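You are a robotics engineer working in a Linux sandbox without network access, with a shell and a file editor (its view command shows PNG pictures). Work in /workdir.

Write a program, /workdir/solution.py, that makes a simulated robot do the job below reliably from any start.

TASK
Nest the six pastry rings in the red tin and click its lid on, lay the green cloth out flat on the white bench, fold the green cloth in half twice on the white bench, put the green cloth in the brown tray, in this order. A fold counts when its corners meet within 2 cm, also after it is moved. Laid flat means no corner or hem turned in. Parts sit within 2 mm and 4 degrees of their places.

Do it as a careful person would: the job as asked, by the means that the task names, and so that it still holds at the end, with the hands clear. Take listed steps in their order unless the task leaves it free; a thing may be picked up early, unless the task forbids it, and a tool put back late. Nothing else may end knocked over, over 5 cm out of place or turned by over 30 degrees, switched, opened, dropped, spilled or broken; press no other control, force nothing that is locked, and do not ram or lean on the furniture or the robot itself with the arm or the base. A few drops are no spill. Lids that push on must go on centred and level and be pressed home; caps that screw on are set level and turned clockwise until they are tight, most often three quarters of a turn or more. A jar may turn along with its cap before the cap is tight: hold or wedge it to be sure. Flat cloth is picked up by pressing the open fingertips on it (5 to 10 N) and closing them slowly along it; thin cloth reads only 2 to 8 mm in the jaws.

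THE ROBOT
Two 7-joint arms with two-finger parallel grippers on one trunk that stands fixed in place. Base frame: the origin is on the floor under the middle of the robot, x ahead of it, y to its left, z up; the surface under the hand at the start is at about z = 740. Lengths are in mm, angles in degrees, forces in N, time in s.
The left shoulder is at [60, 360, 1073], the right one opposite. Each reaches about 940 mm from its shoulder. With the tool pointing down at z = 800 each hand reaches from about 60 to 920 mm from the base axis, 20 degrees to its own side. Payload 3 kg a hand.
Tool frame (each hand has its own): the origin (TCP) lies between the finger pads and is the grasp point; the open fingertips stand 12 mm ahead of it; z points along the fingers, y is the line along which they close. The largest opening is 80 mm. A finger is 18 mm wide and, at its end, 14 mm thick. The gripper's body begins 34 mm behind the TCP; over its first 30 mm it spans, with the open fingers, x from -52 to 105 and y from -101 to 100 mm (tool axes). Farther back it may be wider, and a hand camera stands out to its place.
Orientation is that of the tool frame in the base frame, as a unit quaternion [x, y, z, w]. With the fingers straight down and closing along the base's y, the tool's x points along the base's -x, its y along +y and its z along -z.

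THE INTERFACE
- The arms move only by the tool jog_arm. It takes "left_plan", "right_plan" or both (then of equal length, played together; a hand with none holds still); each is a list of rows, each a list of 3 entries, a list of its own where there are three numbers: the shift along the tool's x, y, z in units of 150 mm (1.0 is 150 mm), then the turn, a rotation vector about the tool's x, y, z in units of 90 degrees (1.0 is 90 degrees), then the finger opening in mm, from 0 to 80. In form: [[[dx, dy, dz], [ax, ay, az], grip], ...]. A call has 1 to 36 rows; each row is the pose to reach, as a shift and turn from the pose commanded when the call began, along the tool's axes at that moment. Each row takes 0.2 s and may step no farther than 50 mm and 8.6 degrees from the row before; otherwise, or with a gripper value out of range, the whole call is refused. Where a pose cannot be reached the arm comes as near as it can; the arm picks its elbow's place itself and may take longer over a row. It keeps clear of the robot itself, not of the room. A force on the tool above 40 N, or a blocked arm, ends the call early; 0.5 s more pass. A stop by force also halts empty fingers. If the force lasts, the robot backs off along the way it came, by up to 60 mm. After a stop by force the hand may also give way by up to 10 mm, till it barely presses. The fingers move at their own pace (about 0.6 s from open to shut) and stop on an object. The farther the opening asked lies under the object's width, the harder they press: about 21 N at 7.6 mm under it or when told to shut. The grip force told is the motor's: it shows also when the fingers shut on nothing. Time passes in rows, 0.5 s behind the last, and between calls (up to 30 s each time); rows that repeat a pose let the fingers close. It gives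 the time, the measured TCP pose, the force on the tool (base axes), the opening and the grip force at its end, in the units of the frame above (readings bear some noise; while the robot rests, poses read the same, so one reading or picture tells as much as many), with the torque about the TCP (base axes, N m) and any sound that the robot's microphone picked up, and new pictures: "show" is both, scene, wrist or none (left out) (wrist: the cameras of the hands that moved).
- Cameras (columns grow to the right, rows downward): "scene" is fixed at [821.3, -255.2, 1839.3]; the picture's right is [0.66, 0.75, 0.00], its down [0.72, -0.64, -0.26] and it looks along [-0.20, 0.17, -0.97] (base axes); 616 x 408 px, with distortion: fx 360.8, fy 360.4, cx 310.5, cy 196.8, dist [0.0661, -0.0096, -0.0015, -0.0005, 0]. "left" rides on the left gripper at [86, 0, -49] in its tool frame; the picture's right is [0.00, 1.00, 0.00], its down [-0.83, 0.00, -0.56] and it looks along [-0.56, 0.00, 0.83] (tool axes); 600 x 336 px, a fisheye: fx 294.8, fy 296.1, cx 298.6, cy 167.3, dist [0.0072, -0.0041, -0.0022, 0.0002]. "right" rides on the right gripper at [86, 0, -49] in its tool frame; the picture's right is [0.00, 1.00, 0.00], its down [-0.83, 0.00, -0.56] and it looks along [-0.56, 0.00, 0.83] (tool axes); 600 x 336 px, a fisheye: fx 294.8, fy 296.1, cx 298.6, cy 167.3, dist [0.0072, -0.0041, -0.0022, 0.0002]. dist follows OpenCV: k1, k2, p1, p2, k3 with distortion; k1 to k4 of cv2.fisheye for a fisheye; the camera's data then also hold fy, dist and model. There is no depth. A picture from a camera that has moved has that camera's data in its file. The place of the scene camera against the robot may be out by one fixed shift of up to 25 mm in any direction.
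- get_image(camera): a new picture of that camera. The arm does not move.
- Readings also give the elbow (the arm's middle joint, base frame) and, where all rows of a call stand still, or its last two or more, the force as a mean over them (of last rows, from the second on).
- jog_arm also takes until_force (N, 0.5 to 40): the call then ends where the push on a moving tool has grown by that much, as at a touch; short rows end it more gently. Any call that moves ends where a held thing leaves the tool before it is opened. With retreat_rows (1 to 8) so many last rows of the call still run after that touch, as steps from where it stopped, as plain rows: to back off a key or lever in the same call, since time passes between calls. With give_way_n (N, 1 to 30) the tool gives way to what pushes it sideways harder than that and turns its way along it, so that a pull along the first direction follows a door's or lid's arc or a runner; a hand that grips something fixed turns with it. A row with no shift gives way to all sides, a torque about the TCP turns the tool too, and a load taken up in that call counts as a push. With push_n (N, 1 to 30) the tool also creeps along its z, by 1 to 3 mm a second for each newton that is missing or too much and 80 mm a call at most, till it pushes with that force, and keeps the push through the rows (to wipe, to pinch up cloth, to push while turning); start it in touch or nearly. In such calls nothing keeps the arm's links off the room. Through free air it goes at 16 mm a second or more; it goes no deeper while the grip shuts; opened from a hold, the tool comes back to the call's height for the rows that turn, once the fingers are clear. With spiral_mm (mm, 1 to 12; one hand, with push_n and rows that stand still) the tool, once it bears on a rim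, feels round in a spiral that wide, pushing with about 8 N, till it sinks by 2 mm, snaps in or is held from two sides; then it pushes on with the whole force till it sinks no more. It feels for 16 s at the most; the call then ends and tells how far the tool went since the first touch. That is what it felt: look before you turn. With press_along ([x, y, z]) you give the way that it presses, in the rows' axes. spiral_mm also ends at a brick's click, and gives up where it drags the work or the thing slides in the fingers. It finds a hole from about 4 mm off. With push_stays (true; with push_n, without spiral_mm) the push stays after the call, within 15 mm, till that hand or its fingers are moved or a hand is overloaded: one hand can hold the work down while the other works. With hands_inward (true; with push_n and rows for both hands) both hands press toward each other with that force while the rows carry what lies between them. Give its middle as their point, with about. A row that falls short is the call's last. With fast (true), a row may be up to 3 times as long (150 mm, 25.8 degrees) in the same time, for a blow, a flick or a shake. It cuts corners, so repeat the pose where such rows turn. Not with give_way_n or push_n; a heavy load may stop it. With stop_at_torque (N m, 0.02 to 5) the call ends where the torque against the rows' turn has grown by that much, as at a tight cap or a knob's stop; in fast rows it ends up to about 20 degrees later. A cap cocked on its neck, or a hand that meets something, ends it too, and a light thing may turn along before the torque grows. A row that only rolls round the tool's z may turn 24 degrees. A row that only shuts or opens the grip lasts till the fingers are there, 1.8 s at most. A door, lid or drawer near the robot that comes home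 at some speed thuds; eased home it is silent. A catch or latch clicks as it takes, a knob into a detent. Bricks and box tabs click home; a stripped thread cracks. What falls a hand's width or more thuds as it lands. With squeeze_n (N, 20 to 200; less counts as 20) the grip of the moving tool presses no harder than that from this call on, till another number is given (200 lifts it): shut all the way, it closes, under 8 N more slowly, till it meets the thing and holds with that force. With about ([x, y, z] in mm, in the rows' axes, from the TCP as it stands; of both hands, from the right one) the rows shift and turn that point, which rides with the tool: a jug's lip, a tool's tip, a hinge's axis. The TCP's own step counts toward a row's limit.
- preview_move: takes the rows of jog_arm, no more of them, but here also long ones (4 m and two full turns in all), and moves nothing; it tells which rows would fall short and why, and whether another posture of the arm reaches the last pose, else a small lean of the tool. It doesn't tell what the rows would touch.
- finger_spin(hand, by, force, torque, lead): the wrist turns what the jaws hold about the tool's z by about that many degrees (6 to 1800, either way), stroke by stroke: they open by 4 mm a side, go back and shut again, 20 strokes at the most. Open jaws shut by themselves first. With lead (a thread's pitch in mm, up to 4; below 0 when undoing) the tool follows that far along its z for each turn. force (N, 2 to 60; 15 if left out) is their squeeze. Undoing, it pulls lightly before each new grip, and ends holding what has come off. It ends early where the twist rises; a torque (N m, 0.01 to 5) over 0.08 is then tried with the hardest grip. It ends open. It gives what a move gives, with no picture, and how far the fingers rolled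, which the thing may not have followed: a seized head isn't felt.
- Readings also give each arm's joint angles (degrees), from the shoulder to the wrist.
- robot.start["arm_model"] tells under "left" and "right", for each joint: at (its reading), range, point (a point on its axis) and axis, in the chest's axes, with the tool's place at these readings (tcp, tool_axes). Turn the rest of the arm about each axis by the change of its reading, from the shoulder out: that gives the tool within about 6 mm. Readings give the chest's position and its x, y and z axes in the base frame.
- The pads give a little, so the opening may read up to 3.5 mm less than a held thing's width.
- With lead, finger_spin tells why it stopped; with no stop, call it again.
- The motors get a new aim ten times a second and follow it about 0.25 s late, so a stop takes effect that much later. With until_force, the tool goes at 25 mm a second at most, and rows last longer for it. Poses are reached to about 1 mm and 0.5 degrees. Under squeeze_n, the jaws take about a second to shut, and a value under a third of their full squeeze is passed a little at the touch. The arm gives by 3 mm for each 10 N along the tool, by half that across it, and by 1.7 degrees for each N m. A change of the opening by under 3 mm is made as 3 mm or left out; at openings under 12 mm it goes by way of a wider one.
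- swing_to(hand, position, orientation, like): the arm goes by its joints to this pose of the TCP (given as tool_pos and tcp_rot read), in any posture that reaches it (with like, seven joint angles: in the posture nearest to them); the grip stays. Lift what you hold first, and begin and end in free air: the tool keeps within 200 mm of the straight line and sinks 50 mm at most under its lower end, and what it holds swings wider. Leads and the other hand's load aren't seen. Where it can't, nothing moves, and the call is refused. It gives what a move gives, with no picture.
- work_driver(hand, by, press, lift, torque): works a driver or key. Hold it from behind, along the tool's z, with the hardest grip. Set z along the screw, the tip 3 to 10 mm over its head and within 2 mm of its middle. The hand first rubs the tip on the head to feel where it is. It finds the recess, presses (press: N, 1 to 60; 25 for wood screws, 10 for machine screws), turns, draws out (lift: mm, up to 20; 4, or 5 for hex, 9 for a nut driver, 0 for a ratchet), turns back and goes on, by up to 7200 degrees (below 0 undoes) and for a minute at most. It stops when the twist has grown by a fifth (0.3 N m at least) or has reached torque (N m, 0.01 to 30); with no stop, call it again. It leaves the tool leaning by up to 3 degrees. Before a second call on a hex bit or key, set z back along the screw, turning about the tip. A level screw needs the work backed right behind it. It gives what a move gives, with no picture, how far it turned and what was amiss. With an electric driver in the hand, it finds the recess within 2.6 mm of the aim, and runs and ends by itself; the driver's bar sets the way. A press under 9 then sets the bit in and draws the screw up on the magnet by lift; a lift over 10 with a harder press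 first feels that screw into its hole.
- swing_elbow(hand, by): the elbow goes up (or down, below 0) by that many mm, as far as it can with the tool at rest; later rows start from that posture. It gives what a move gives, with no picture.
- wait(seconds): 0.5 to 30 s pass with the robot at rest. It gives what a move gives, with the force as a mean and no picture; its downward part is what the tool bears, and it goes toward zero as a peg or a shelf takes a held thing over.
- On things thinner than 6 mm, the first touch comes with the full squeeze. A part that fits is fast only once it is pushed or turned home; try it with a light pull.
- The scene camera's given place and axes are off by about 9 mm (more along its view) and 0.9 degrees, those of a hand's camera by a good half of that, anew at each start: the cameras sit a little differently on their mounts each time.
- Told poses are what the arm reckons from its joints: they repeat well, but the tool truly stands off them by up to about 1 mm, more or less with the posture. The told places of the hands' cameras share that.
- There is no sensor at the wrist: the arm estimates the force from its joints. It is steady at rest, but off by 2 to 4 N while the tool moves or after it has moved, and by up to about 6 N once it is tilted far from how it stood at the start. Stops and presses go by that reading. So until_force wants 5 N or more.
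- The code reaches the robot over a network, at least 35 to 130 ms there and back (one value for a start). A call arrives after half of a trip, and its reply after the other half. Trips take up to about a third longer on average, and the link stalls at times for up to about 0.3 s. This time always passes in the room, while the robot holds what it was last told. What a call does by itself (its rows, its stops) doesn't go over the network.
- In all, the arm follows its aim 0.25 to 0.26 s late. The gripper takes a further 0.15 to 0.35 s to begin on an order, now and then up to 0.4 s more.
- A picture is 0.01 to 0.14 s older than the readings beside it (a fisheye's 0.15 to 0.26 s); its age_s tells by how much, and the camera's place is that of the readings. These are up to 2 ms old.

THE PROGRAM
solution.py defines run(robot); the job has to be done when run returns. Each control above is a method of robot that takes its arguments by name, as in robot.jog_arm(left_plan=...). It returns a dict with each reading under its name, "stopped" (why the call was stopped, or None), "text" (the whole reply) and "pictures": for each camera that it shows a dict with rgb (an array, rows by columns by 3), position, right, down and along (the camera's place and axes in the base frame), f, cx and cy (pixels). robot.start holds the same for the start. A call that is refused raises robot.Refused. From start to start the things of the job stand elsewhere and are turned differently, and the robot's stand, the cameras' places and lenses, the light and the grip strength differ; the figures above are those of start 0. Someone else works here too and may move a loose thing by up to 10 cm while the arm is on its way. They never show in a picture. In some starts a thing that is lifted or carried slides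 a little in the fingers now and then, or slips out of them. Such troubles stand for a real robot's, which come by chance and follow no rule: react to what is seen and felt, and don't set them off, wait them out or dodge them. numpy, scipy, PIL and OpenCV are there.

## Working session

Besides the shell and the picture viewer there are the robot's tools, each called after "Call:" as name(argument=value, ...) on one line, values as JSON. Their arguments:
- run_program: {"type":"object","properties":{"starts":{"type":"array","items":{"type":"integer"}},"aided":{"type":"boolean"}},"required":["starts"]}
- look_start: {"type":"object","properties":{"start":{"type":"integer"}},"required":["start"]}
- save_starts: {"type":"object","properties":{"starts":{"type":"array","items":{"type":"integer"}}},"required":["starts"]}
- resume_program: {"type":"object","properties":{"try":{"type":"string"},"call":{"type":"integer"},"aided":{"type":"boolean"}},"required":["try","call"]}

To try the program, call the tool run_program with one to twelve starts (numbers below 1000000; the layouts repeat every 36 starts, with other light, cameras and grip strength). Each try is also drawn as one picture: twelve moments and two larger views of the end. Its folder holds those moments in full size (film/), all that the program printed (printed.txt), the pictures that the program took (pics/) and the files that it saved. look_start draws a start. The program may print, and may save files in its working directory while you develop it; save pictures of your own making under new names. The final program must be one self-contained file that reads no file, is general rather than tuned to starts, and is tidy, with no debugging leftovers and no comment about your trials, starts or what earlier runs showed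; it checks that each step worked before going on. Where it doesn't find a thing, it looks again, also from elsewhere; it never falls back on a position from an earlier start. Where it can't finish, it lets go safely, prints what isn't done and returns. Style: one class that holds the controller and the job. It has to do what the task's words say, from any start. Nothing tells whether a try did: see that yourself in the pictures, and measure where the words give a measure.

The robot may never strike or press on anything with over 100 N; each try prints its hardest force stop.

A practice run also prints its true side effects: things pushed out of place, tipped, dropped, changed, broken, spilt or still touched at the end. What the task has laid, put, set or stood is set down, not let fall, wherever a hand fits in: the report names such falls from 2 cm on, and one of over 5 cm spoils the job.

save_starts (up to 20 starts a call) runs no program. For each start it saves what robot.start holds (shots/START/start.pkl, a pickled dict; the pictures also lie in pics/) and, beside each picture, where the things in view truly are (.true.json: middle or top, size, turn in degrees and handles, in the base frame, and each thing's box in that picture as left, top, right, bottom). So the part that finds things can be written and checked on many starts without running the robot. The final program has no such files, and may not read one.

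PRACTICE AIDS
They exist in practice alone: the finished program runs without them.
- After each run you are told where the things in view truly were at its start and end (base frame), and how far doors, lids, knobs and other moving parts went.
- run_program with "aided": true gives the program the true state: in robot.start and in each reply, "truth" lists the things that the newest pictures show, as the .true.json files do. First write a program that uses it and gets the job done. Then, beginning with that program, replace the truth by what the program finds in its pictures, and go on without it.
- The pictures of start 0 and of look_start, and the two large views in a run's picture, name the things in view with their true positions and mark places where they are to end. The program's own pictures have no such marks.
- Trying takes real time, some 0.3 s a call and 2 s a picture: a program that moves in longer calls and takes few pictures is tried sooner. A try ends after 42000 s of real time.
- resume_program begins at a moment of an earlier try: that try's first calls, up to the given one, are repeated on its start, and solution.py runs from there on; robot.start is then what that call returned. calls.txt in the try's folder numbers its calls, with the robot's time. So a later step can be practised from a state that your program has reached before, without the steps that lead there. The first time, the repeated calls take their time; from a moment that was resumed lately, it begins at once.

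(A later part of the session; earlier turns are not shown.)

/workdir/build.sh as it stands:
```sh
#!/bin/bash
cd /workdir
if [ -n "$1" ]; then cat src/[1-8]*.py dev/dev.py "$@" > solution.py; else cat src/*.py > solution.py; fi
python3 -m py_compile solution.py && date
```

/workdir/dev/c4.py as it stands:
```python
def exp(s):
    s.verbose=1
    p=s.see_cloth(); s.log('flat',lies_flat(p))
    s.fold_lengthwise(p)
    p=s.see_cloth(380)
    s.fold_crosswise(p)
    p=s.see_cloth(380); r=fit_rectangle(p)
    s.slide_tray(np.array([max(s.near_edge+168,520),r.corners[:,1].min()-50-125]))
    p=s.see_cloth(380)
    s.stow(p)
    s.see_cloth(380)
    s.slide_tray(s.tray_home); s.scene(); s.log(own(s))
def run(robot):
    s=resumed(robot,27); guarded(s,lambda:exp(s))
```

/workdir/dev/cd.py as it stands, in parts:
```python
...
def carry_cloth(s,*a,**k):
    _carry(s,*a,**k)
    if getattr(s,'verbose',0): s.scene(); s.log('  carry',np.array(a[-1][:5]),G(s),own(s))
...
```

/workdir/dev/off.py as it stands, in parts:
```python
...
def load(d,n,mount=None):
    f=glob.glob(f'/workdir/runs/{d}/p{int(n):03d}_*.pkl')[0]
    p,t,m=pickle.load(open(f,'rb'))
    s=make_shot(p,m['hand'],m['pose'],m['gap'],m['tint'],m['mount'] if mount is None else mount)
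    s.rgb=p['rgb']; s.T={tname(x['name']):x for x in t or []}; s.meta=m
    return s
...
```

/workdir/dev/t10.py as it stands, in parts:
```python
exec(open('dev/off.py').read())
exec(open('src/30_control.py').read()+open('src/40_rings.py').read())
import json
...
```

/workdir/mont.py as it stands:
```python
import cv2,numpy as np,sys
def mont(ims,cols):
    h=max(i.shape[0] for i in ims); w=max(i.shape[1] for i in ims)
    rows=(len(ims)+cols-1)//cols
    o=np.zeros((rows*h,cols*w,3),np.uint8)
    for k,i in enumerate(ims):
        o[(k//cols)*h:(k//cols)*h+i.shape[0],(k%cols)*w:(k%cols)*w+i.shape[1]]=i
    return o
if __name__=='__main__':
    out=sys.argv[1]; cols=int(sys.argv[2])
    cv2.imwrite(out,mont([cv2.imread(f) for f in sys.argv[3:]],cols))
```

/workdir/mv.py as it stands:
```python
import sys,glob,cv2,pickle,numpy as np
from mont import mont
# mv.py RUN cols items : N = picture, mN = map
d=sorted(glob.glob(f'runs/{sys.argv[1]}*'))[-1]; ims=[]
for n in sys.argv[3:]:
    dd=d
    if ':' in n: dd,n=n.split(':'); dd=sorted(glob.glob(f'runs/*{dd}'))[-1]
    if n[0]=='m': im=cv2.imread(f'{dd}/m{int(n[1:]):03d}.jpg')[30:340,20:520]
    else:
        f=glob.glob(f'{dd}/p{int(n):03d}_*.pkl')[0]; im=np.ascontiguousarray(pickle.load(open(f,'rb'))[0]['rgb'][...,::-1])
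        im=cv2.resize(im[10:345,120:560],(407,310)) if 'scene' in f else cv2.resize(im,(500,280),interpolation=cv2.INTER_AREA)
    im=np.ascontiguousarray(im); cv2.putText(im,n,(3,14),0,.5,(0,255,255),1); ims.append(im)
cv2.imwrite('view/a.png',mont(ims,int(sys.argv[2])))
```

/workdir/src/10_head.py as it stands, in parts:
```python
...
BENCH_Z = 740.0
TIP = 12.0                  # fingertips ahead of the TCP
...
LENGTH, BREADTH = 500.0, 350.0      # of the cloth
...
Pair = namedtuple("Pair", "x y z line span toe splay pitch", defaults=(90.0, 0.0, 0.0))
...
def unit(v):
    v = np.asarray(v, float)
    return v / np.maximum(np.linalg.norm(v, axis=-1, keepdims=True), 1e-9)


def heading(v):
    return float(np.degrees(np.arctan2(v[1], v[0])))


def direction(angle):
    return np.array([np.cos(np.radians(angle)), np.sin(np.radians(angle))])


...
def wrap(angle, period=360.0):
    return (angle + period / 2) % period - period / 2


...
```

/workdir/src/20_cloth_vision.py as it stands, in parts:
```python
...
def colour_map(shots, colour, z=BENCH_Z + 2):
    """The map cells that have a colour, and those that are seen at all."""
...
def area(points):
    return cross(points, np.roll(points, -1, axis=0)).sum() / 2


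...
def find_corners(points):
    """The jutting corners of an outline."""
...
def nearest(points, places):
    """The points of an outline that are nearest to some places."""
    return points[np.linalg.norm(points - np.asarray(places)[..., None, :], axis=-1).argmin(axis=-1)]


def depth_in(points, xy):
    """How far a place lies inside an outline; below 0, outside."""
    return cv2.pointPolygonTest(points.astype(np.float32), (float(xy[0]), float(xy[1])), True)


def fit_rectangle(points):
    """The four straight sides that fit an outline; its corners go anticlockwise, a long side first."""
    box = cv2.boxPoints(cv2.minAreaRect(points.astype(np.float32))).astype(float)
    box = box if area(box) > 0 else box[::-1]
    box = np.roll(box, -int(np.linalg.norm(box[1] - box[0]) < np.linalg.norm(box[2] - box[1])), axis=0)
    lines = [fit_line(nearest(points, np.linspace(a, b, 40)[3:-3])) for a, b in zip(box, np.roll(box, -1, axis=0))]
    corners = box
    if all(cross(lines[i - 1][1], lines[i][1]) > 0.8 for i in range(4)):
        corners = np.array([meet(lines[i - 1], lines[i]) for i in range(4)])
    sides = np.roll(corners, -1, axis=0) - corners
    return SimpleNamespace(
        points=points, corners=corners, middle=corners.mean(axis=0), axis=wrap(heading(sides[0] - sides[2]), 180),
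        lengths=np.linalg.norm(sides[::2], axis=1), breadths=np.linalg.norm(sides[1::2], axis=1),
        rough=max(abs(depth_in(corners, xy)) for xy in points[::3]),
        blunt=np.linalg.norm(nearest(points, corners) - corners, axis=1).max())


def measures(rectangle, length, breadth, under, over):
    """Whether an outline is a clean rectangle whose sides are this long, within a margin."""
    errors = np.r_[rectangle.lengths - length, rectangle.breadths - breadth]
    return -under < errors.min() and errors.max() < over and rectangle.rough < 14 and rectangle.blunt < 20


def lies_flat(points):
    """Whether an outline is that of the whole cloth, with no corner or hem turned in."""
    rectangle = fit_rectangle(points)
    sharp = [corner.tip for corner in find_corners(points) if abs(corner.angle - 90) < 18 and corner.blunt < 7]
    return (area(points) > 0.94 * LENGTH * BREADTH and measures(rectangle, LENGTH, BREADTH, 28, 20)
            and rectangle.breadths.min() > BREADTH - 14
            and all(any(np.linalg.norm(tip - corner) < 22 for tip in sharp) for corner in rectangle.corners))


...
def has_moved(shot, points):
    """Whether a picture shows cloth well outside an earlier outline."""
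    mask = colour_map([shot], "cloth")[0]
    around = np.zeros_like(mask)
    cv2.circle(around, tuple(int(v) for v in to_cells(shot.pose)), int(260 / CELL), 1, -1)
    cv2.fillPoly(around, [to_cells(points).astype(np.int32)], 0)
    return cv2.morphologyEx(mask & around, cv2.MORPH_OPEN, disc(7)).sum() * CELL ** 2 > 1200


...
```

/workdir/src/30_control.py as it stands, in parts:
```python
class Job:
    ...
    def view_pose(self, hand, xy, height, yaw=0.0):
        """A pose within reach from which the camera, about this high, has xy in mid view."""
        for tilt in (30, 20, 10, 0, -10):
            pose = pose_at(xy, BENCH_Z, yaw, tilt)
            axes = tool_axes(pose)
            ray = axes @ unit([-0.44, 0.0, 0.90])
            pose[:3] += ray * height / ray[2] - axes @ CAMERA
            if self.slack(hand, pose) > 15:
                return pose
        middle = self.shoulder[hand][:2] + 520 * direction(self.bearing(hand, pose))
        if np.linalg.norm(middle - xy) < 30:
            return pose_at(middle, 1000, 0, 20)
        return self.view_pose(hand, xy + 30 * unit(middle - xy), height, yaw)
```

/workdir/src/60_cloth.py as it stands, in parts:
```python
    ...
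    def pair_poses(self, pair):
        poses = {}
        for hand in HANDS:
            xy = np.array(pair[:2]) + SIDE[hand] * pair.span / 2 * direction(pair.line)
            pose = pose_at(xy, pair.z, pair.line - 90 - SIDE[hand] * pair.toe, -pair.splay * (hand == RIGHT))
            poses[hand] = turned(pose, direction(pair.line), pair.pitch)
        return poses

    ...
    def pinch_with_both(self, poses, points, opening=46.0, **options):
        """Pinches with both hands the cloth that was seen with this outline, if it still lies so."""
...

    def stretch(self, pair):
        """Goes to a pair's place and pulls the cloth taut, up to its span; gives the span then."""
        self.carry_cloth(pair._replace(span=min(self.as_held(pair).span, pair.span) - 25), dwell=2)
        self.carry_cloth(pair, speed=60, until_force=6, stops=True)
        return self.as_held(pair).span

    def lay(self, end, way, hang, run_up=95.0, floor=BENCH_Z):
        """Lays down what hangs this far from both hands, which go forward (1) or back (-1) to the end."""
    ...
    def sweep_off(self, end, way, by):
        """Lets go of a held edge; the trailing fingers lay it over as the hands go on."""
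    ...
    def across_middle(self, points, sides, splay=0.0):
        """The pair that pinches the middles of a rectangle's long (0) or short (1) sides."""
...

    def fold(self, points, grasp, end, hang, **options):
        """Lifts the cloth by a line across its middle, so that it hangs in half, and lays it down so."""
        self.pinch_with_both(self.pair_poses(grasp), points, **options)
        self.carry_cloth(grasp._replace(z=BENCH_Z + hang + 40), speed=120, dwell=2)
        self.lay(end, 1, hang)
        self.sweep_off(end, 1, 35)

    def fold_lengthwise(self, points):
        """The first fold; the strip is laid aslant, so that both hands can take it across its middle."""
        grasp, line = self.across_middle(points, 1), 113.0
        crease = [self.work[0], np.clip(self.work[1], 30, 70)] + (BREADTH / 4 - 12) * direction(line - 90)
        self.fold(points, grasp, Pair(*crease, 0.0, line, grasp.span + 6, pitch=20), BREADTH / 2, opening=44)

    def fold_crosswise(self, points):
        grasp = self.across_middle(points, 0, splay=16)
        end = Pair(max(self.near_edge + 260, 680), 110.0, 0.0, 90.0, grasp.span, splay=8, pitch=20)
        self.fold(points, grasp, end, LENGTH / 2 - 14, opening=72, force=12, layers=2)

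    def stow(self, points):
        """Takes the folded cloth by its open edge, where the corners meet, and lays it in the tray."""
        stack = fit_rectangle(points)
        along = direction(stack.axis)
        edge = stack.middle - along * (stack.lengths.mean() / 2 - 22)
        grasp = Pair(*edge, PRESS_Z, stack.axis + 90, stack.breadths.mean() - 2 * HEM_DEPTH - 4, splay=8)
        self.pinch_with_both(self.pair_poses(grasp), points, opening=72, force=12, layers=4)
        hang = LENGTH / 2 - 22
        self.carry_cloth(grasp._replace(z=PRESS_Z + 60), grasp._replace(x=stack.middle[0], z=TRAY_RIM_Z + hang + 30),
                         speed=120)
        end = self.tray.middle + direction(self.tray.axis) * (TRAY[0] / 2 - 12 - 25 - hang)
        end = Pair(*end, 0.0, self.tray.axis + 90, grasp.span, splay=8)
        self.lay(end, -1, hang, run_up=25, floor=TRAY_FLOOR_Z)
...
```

Call:
resume_program(try="020_start27", call=338, aided=true)

```text
start 27: the program ran to its end; ended at 677 s after 36 calls; force stops 0; side effects: none; picture: runs/029_start27/film.png
truly, at the start (base frame, mm): red tin middle [520.0, 266.0, 750.0], turned -20.0 degrees; purple pastry ring middle [623.0, 287.0, 755.0], turned 5.0 degrees; green pastry ring middle [376.0, 263.0, 755.0], turned -68.0 degrees; yellow pastry ring middle [446.0, 399.0, 755.0], turned -130.0 degrees; orange pastry ring middle [666.0, 416.0, 755.0], turned 42.0 degrees; pink pastry ring middle [537.0, 479.0, 755.0], turned 57.0 degrees; teal pastry ring middle [602.0, 146.0, 755.0], turned 48.0 degrees; red tin lid middle [747.0, 204.0, 764.0], turned -171.0 degrees; green cloth middle [585.0, -75.0, 760.0], its own corners [[497.0, 20.0, 741.0], [618.0, -23.0, 741.0], [642.0, -65.0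, 760.0], [501.0, -171.0, 742.0]], 22% lying open; white bench top [660.0, -10.0, 740.0], turned -90.0 degrees; shift tray top [520.0, -410.0, 744.0], turned -90.0 degrees; brown tray middle [520.0, -410.0, 755.0], turned -90.0 degrees
truly, at the end (base frame, mm): red tin middle [523.0, 465.0, 750.0], turned -26.0 degrees; red tin lid middle [523.0, 465.0, 774.0], turned -176.0 degrees; green cloth middle [594.0, 55.0, 743.0], its own corners [[620.0, -206.0, 743.0], [630.0, -195.0, 748.0], [432.0, 259.0, 747.0], [408.0, 240.0, 741.0]], 52% lying open; white bench top [660.0, -10.0, 740.0], turned -90.0 degrees; shift tray top [520.0, -410.0, 744.0], turned -90.0 degrees; brown tray middle [520.0, -410.0, 755.0], turned -90.0 degrees
FAILED the cloth has been moved
```

```bash
cd /workdir; cat runs/029_start27/log.txt | cut -c1-230
```

```text
[617s p2] cloth_outline area 165 (448,-200 a89 b4) (789,-201 a82 b4) (786,274 a83 b6) (448,298 a89 b3)
      mid [610.9  45. ] ax -90 L [468.7 492.5] B [348.3 342.3] rough 10 blunt 12
      own [[790,-192,747],[449,-197,746],[447,299,743],[789,278,742]] nn 343 all 599 open 0.94 top 755
[617s p2] flat False
[635s p4] pinch left [611.2 268.3 754.9 -90.2   0.    0.2] Fz 8 gap 2.4 right [ 612.3 -176.9  754.2   90.2    0.2   -0.4] Fz 7 gap 2.4
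[638s p5]   carry [610.9  45.7 955.   90.1 445.2] gaps 2.2 2.4 own [[597,-206,782],[588,-198,794],[606,294,789],[621,284,762]] nn 32 all 500 open 0.14 top 952
[641s p6]   carry [421.  -16.  960.  113.  451.2] gaps 2.2 2.4 own [[510,-250,790],[497,-249,801],[308,208,802],[320,202,772]] nn 33 all 501 open 0.14 top 962
[645s p7]   carry [669.5  89.5 762.  113.  451.2] gaps 2.2 2.4 own [[621,-206,743],[631,-195,749],[432,259,747],[408,240,741]] nn 31 all 502 open 0.51 top 764
[645s p7] lay gaps 2.2 2.4 [580.7 297.  761.4 -66.9  -0.2 -20. ] [ 757.2 -117.8  763.3  112.9    1.1    3.9]
[651s p7] fold_lengthwise 
[659s p8] cloth_outline area 91 (618,-206 a101 b2) (781,-135 a78 b3) (585,320 a84 b5) (411,233 a116 b2)
      mid [590.3  53.5] ax -66 L [502.4 489.7] B [176.8 192.3] rough 9 blunt 14
      own [[620,-206,743],[630,-195,748],[432,259,747],[408,240,741]] nn 31 all 502 open 0.52 top 758
[661s p9] cloth_outline area 91 (619,-206 a99 b3) (780,-133 a81 b2) (584,321 a85 b4) (411,233 a116 b2)
      mid [590.5  53.7] ax -66 L [502.  490.5] B [177.  192.5] rough 9 blunt 14
      own [[620,-206,743],[630,-195,748],[432,259,747],[408,240,741]] nn 31 all 502 open 0.52 top 758
[667s p10] cloth_outline area 91 (412,234 a114 b2) (619,-206 a100 b2) (780,-133 a81 b2) (583,315 a86 b5)
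      mid [591.   53.8] ax -66 L [501.2 490.5] B [176.7 191.6] rough 8 blunt 13
      own [[620,-206,743],[630,-195,748],[432,259,747],[408,240,741]] nn 31 all 502 open 0.52 top 758
[676s p12] fold_crosswise FAILED the cloth has been moved
[676s p12] FAILED the cloth has been moved
[676s p12] END real 161
```

```bash
cd /workdir && python3 mv.py 029 3 m2 m8 m10 11 12 7
```

```text
(no output)
```

View /workdir/view/a.png

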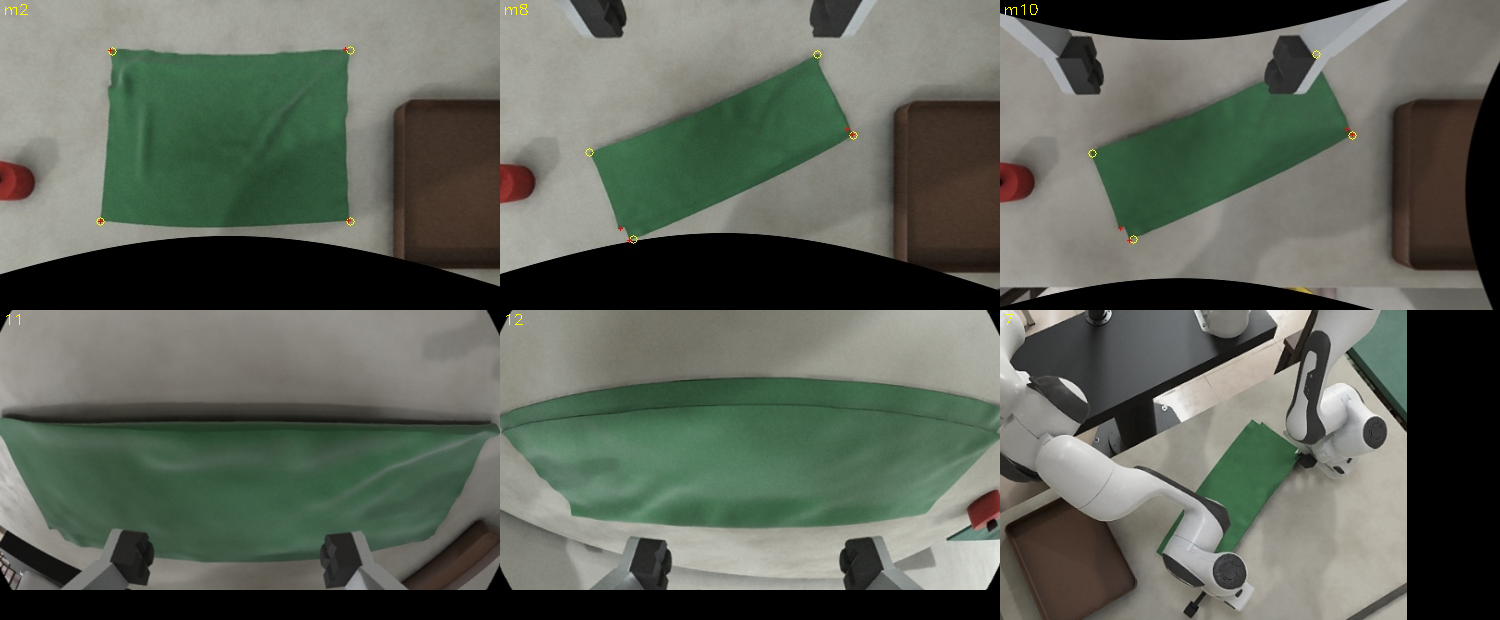

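```bash
cd /workdir && cat runs/023_start27/log.txt | cut -c1-220; sed -n '/^def exp/,$p' runs/023_start27/solution.py
```

```text
[608s p1] work [560.  35.]
[614s p2] see_cloth left area 165 (450,-198 a90 b3 r1) (792,-199 a84 b4 r1) (788,277 a84 b5 r2) (450,298 a91 b2 r1)
      own [[790,-192,747],[449,-197,746],[447,299,743],[789,278,742]] open 0.94 top 755.0
[624s p2] pin left op 44 f 7 touch z 755.2 F 3.9; end [619.3 270.7 754.9 -89.8  -0.1   0.2] F [1.6 0.2 8.9] gap 2.4
[624s p3] own [[790,-192,747],[444,-192,746],[464,303,743],[775,286,745]] open 0.93 top 758.0
[634s p4] pin right op 44 f 7 touch z 754.3 F 1.7; end [ 621.9 -182.5  754.    90.    -0.2    0. ] F [0.6 0.5 6.5] gap 2.4
[634s p5] own [[775,-204,741],[466,-197,747],[459,299,742],[775,287,745]] open 0.9 top 758.0
[640s p6] stretch 480 gaps 2.2 2.4 F [0.2, -3.5, 2.3] [1.3, 1.7, -1.0]
[640s p7] own [[686,-210,771],[674,-206,769],[676,285,767],[692,280,770]] open 0.05 top 946.0
[646s p9] own [[634,-209,743],[632,-208,741],[635,286,743],[637,282,747]] open 0.47 top 764.0
[666s p12] see_cloth right area 88 (459,-218 a81 b3 r2) (631,-214 a98 b4 r1) (639,284 a86 b5 r1) (462,287 a82 b1 r1)
      own [[634,-208,744],[632,-208,741],[635,286,743],[637,282,746]] open 0.49 top 752.0
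[666s p12] END real 227
def exp(s):
    setwork(s); x,y=s.work
    FL,FR,NL,NR=quad(s.see_cloth(LEFT,s.work+[50,0],480))
    pin(s,LEFT,(FL.tip+NL.tip)/2+[0,-16],-90,44); c=oc(s); s.log(own(s)); s.shoot(LEFT)
    pin(s,RIGHT,(FR.tip+NR.tip)/2+[0,16],90,44); c=oc(s); s.log(own(s)); s.shoot(RIGHT)
    a={h:s.pose(h) for h in HANDS}
    s.move({h:[shifted(a[h],[0,0,100]),shifted(a[h],[60,0,190])] for h in HANDS},speed=150,dwell=2)
    span=s.stretch(a[LEFT][0]+60,945,a[LEFT][1]-a[RIGHT][1]-4,480,90); s.scene(); s.log(own(s)); s.shoot(LEFT)
    P={h:laypath(np.r_[470,s.pose(h)[1],0,a[h][3:]],[-1,0],167) for h in HANDS}
    for h in HANDS: P[h][2]=turned(P[h][2],[0,1,0],-20); P[h][3]=turned(P[h][3],[0,1,0],-25)
    s.move({h:P[h][:1] for h in HANDS},dwell=3); s.move({h:P[h][1:] for h in HANDS},speed=120,dwell=1); s.scene(); s.log(own(s)); s.shoot(LEFT)
    s.fingers(HANDS,30,50); s.move({h:[shifted(s.pose(h),[-25,0,20]),shifted(s.pose(h),[-30,0,70])] for h in HANDS}); s.shoot(LEFT); s.park(LEFT)
    s.see_cloth(RIGHT,s.work+[-20,0],400)
def run(robot):
    s=resumed(robot,27); guarded(s,lambda:exp(s))
```

```bash
cd /workdir && python3 - <<'E'
s=open('src/20_cloth_vision.py').read()
s=s.replace('''    sides = np.roll(corners, -1, axis=0) - corners
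    return SimpleNamespace(
        points=points, corners=corners, middle=corners.mean(axis=0), axis=wrap(heading(sides[0] - sides[2]), 180),
        lengths=np.linalg.norm(sides[::2], axis=1), breadths=np.linalg.norm(sides[1::2], axis=1),
        rough=max(abs(depth_in(corners, xy)) for xy in points[::3]),
        blunt=np.linalg.norm(nearest(points, corners) - corners, axis=1).max())
''','''    sharp = [corner for corner in find_corners(points) if abs(corner.angle - 90) < 20 and corner.blunt < 7]
    matches = [[corner.tip for corner in sharp if np.linalg.norm(corner.tip - xy) < 24] for xy in corners]
    corners = np.array([tips[0] if tips else xy for tips, xy in zip(matches, corners)])
    sides = np.roll(corners, -1, axis=0) - corners
    return SimpleNamespace(
        corners=corners, middle=corners.mean(axis=0), axis=wrap(heading(sides[0] - sides[2]), 180),
        lengths=np.linalg.norm(sides[::2], axis=1), breadths=np.linalg.norm(sides[1::2], axis=1),
        rough=max(abs(depth_in(corners, xy)) for xy in points[::3]), sharp=all(matches),
        blunt=np.linalg.norm(nearest(points, corners) - corners, axis=1).max())
''')
s=s.replace('''    sharp = [corner.tip for corner in find_corners(points) if abs(corner.angle - 90) < 18 and corner.blunt < 7]
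    return (area(points) > 0.94 * LENGTH * BREADTH and measures(rectangle, LENGTH, BREADTH, 28, 20)
            and rectangle.breadths.min() > BREADTH - 14
            and all(any(np.linalg.norm(tip - corner) < 22 for tip in sharp) for corner in rectangle.corners))
''','''    return (area(points) > 0.94 * LENGTH * BREADTH and measures(rectangle, LENGTH, BREADTH, 28, 20)
            and rectangle.breadths.min() > BREADTH - 14 and rectangle.sharp)
''')
s=s.replace('''    mask = colour_map([shot], "cloth")[0]
    around''','''    mask = colour_map([shot], "cloth")[0] & colour_map([shot], "cloth", BENCH_Z + 24)[0]
    around''')
open('src/20_cloth_vision.py','w').write(s)
s=open('src/30_control.py').read()
s=s.replace("unit([-0.44, 0.0, 0.90])","unit([-0.5, 0.0, 0.866])")
open('src/30_control.py','w').write(s)
s=open('src/60_cloth.py').read()
s=s.replace('''    def fold(self, points, grasp, end, hang, **options):
        """Lifts the cloth by a line across its middle, so that it hangs in half, and lays it down so."""
        self.pinch_with_both(self.pair_poses(grasp), points, **options)
        self.carry_cloth(grasp._replace(z=BENCH_Z + hang + 40), speed=120, dwell=2)
        self.lay(end, 1, hang)
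        self.sweep_off(end, 1, 35)

    def fold_lengthwise(self, points):
        """The first fold; the strip is laid aslant, so that both hands can take it across its middle."""
        grasp, line = self.across_middle(points, 1), 113.0
        crease = [self.work[0], np.clip(self.work[1], 30, 70)] + (BREADTH / 4 - 12) * direction(line - 90)
        self.fold(points, grasp, Pair(*crease, 0.0, line, grasp.span + 6, pitch=20), BREADTH / 2, opening=44)

    def fold_crosswise(self, points):
        grasp = self.across_middle(points, 0, splay=16)
        end = Pair(max(self.near_edge + 260, 680), 110.0, 0.0, 90.0, grasp.span, splay=8, pitch=20)
        self.fold(points, grasp, end, LENGTH / 2 - 14, opening=72, force=12, layers=2)
''','''    def fold_lengthwise(self, points):
        """Lifts the flat cloth by its long middle line, so that it hangs in half, and lays it down so.

        The strip is laid aslant, for the hands to take it across without meeting each other.
        """
        grasp, hang, line = self.across_middle(points, 1), BREADTH / 2 - 5, 113.0
        self.pinch_with_both(self.pair_poses(grasp), points, opening=44)
        self.carry_cloth(grasp._replace(z=BENCH_Z + hang + 40), speed=120)
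        span = self.stretch(grasp._replace(z=BENCH_Z + hang + 40, span=LENGTH - 20), slack=0)
        crease = [self.work[0], np.clip(self.work[1], 30, 70)] + (BREADTH / 4 - 12) * direction(line - 90)
        end = Pair(*crease, 0.0, line, span - 2, pitch=20)
        self.lay(end, 1, hang)
        self.sweep_off(end, 1, 35)

    def fold_crosswise(self, points):
        """Lifts the strip by its short middle line and lays it down with the corners nearest to the robot."""
        grasp, hang = self.across_middle(points, 0, splay=16), LENGTH / 2 - 14
        self.pinch_with_both(self.pair_poses(grasp), points, opening=72, force=12, layers=2)
        self.carry_cloth(grasp._replace(z=BENCH_Z + hang + 40, span=grasp.span + 3), speed=120, dwell=2)
        end = Pair(max(self.near_edge + 260, 680), 110.0, 0.0, 90.0, grasp.span + 3, splay=8, pitch=20)
        self.lay(end, 1, hang)
        self.sweep_off(end, 1, 35)
''')
s=s.replace('''    def stretch(self, pair):''','''    def stretch(self, pair, slack=25.0):''').replace("pair.span) - 25), dwell=2)","pair.span) - slack), dwell=2)")
open('src/60_cloth.py','w').write(s)
E
./build.sh dev/cd.py dev/c4.py
```

```text
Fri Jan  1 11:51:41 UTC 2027
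```

Call:
resume_program(try="020_start27", call=338, aided=true)

```text
start 27: the program ran to its end; ended at 762 s after 78 calls; force stops 0; side effects: shift tray was pushed out of place; dough cloth is still touched; picture: runs/030_start27/film.png
truly, at the start (base frame, mm): red tin middle [520.0, 266.0, 750.0], turned -20.0 degrees; purple pastry ring middle [623.0, 287.0, 755.0], turned 5.0 degrees; green pastry ring middle [376.0, 263.0, 755.0], turned -68.0 degrees; yellow pastry ring middle [446.0, 399.0, 755.0], turned -130.0 degrees; orange pastry ring middle [666.0, 416.0, 755.0], turned 42.0 degrees; pink pastry ring middle [537.0, 479.0, 755.0], turned 57.0 degrees; teal pastry ring middle [602.0, 146.0, 755.0], turned 48.0 degrees; red tin lid middle [747.0, 204.0, 764.0], turned -171.0 degrees; green cloth middle [585.0, -75.0, 760.0], its own corners [[497.0, 20.0, 741.0], [618.0, -23.0, 741.0], [642.0, -65.0, 760.0], [501.0, -171.0, 742.0]], 22% lying open; white bench top [660.0, -10.0, 740.0], turned -90.0 degrees; shift tray top [520.0, -410.0, 744.0], turned -90.0 degrees; brown tray middle [520.0, -410.0, 755.0], turned -90.0 degrees
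truly, at the end (base frame, mm): red tin middle [523.0, 465.0, 750.0], turned -26.0 degrees; red tin lid middle [523.0, 465.0, 774.0], turned -176.0 degrees; green cloth middle [652.0, -71.0, 910.0], its own corners [[620.0, 4.0, 944.0], [685.0, 21.0, 847.0], [649.0, -187.0, 1010.0], [642.0, -180.0, 989.0]], 10% lying open; shift tray top [522.0, -165.0, 744.0], turned -90.0 degrees; brown tray middle [522.0, -165.0, 755.0], turned -90.0 degrees
FAILED the hands were held up
```

```bash
cd /workdir; cat runs/030_start27/log.txt | cut -c1-230
```

```text
[617s p2] cloth_outline area 165 (448,-200 a90 b3) (788,-200 a84 b4) (790,276 a86 b4) (448,298 a90 b1)
      mid [618.4  43.4] ax 90 L [476.3 498.1] B [342.2 339.7] rough 15 blunt 4
      own [[790,-192,747],[449,-197,746],[447,299,743],[789,278,742]] nn 343 all 599 open 0.94 top 755
[617s p2] flat False
[636s p4] pinch left [620.3 266.6 754.9 -90.2   0.1   0.1] Fz 7 gap 2.4 right [ 618.7 -176.9  754.1   89.8    0.2   -0.2] Fz 5 gap 2.2
[638s p5]   carry [618.4  44.9 950.   89.9 443.6] gaps 2.2 2.2 own [[625,-198,775],[604,-195,772],[612,295,770],[643,287,775]] nn 32 all 493 open 0.13 top 948
[640s p6]   carry [618.4  44.9 950.   89.9 444.6] gaps 2.2 2.2 own [[628,-198,779],[611,-196,775],[623,293,775],[641,287,780]] nn 20 all 491 open 0.13 top 951
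[641s p7]   carry [618.4  44.9 950.   89.9 480. ] gaps 2.2 2.2 own [[624,-200,779],[612,-196,777],[612,293,775],[628,290,778]] nn 17 all 493 open 0.05 top 951
[641s p7] stretch 475 gaps 2.2 2.2 F [ 1.2 -4.7 -0.9] [ 1.   6.5 -0.2]
[645s p8]   carry [425.6 -14.  955.  113.  473.3] gaps 2.2 2.2 own [[528,-236,785],[515,-238,782],[330,217,783],[345,220,785]] nn 15 all 494 open 0.07 top 958
[649s p9]   carry [669.5  89.5 762.  113.  473.3] gaps 2.2 2.2 own [[623,-197,742],[617,-197,750],[419,253,744],[422,253,741]] nn 10 all 494 open 0.48 top 762
[649s p9] lay gaps 2.2 2.2 [575.7 308.3 761.3 -67.1   0.1 -20. ] [ 761.3 -127.4  761.7  113.2    1.5    4.4]
[654s p9] fold_lengthwise 
[662s p10] cloth_outline area 89 (618,-205 a93 b4) (751,-148 a130 b3) (768,-101 a133 b3) (587,323 a88 b3) (423,251 a95 b2)
      mid [602.1  58.9] ax -67 L [496.  495.7] B [176.7 178.5] rough 19 blunt 24
      own [[624,-199,742],[618,-199,749],[422,252,744],[425,251,741]] nn 9 all 494 open 0.51 top 753
[664s p11] cloth_outline area 90 (618,-203 a95 b3) (785,-139 a80 b4) (588,324 a86 b3) (423,251 a97 b1)
      mid [603.5  58.1] ax -67 L [494.2 503.7] B [179.2 179.8] rough 5 blunt 4
      own [[624,-199,742],[618,-199,749],[422,252,744],[425,251,741]] nn 9 all 494 open 0.51 top 753
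[685s p13] pinch left [ 670.7   84.5  755.1 -157.4    0.4    0.2] Fz 13 gap 3.5 right [534.9  31.2 756.8  22.3 -16.6   0.2] Fz 18 gap 4.2
[688s p13]   ! the right wrist leant on something, up to 9 N
[688s p14]   carry [ 600.8   56.9 1016.    22.4  151.7] gaps 3.5 4.2 own [[547,18,769],[529,4,786],[511,32,783],[518,16,788]] nn 28 all 41 open 0.05 top 1027
[694s p14]   ! the left forearm leant on something, up to 8 N
[694s p15]   carry [ 349.   110.  1021.    90.   151.7] gaps 3.5 4.2 own [[353,38,782],[359,19,798],[332,13,795],[344,17,795]] nn 26 all 35 open 0.04 top 1039
[702s p16]   carry [680.  110.  762.   90.  151.7] gaps 3.5 4.2 own [[459,33,741],[489,15,741],[464,12,746],[468,14,741]] nn 21 all 35 open 0.24 top 780
[702s p16] lay gaps 3.5 4.2 [678.7 185.8 760.9 -90.   -0.3 -20. ] [680.4  35.8 763.5  92.8 -20.3  -0.4]
[708s p16] fold_crosswise 
[716s p17] cloth_outline area 46 (470,10 a106 b1) (724,21 a87 b3) (713,202 a87 b4) (456,188 a94 b2)
      mid [590.7 105.2] ax 3 L [254.7 256.5] B [180.9 178.4] rough 8 blunt 4
      own [[460,32,741],[490,15,741],[468,10,745],[468,14,741]] nn 22 all 34 open 0.26 top 759
[720s p18] find_tray mid [ 517.4 -413.3] ax -0 L [302.1 305. ] B [237.8 232.3] rough 10 blunt 0 true [520.0, -410.0, 755.0]
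[734s p19] find_tray mid [ 519.9 -170.1] ax -0 L [317.6 304.2] B [242.7 237. ] rough 9 blunt 9 true [522.0, -165.0, 755.0]
[734s p19] slide_tray 
[737s p20] cloth_outline area 46 (470,11 a108 b0) (725,22 a86 b3) (713,200 a95 b2) (459,189 a95 b3)
      mid [591.9 105.4] ax 2 L [255.2 254.2] B [178.3 179. ] rough 9 blunt 3
      own [[460,32,741],[490,15,741],[468,10,745],[468,14,741]] nn 22 all 34 open 0.26 top 759
[756s p22] pinch left [483.6 171.  756.8 -87.4   0.1   0.1] Fz 12 gap 6.2 right [491.   30.4 756.9  92.6  -8.1  -0.3] Fz 11 gap 6.6
[760s p23]   carry [ 591.9  101.1 1028.    92.4  142.7] gaps 3.5 4.0 own [[563,202,952],[624,211,850],[595,14,1014],[586,19,992]] nn 119 all 258 open 0.1 top 1050
[762s p23]   ! left hand out of reach, approached as far as the arm can: row 6 (row 6: joint 1 at its end (1 is at the shoulder); short by 8.0 mm and 0.0 degrees)
[762s p23] lay FAILED the hands were held up
[762s p23] stow FAILED the hands were held up
[762s p23] FAILED the hands were held up
[762s p23] END real 542
```

```bash
cd /workdir
python3 - <<'E'
import pickle
s=pickle.load(open('/workdir/shots/27/start.pkl','rb'))
for h in ('left','right'): print(h,s['arm_model'][h]['range'],s['arm_model'][h]['axis'][0])
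E
python3 mv.py 030 3 18 m17 21 22 14 23
```

```text
left [[-164.0, 164.0], [-99.0, 99.0], [-164.0, 164.0], [6.0, 174.0], [-164.0, 164.0], [-33.0, 179.0], [-209.0, 119.0]] [0.0, 0.0, -1.0]
right [[-164.0, 164.0], [-99.0, 99.0], [-164.0, 164.0], [6.0, 174.0], [-164.0, 164.0], [-33.0, 179.0], [-209.0, 119.0]] [0.0, 0.0, 1.0]
```

View /workdir/view/a.png

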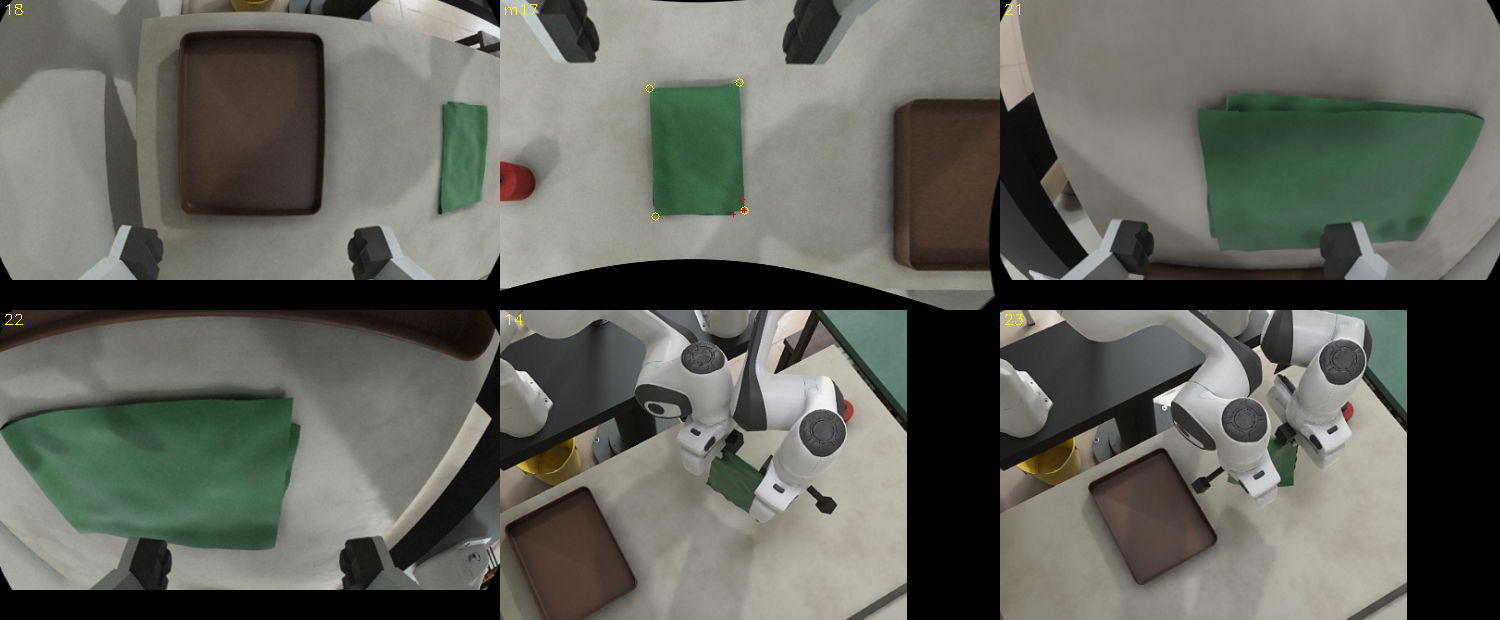

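```bash
cd /workdir && ls src dev && wc -l src/*.py
```

```text
dev:
base.py
c1.py
c2.py
c3.py
c4.py
cd.py
cl.py
dev.py
e1.py
e2.py
e3.py
e4.py
kin.py
off.py
p1.py
r4.py
src_old
t1.py
t10.py
t11.py
t12.py
t2.py
t3.py
t4.py
t5.py
t6.py
t7.py
t8.py
t9.py

src:
10_head.py
20_cloth_vision.py
30_control.py
40_rings.py
50_room.py
60_cloth.py
  437 src/10_head.py
  178 src/20_cloth_vision.py
  167 src/30_control.py
  429 src/40_rings.py
   87 src/50_room.py
  344 src/60_cloth.py
 1642 total
```

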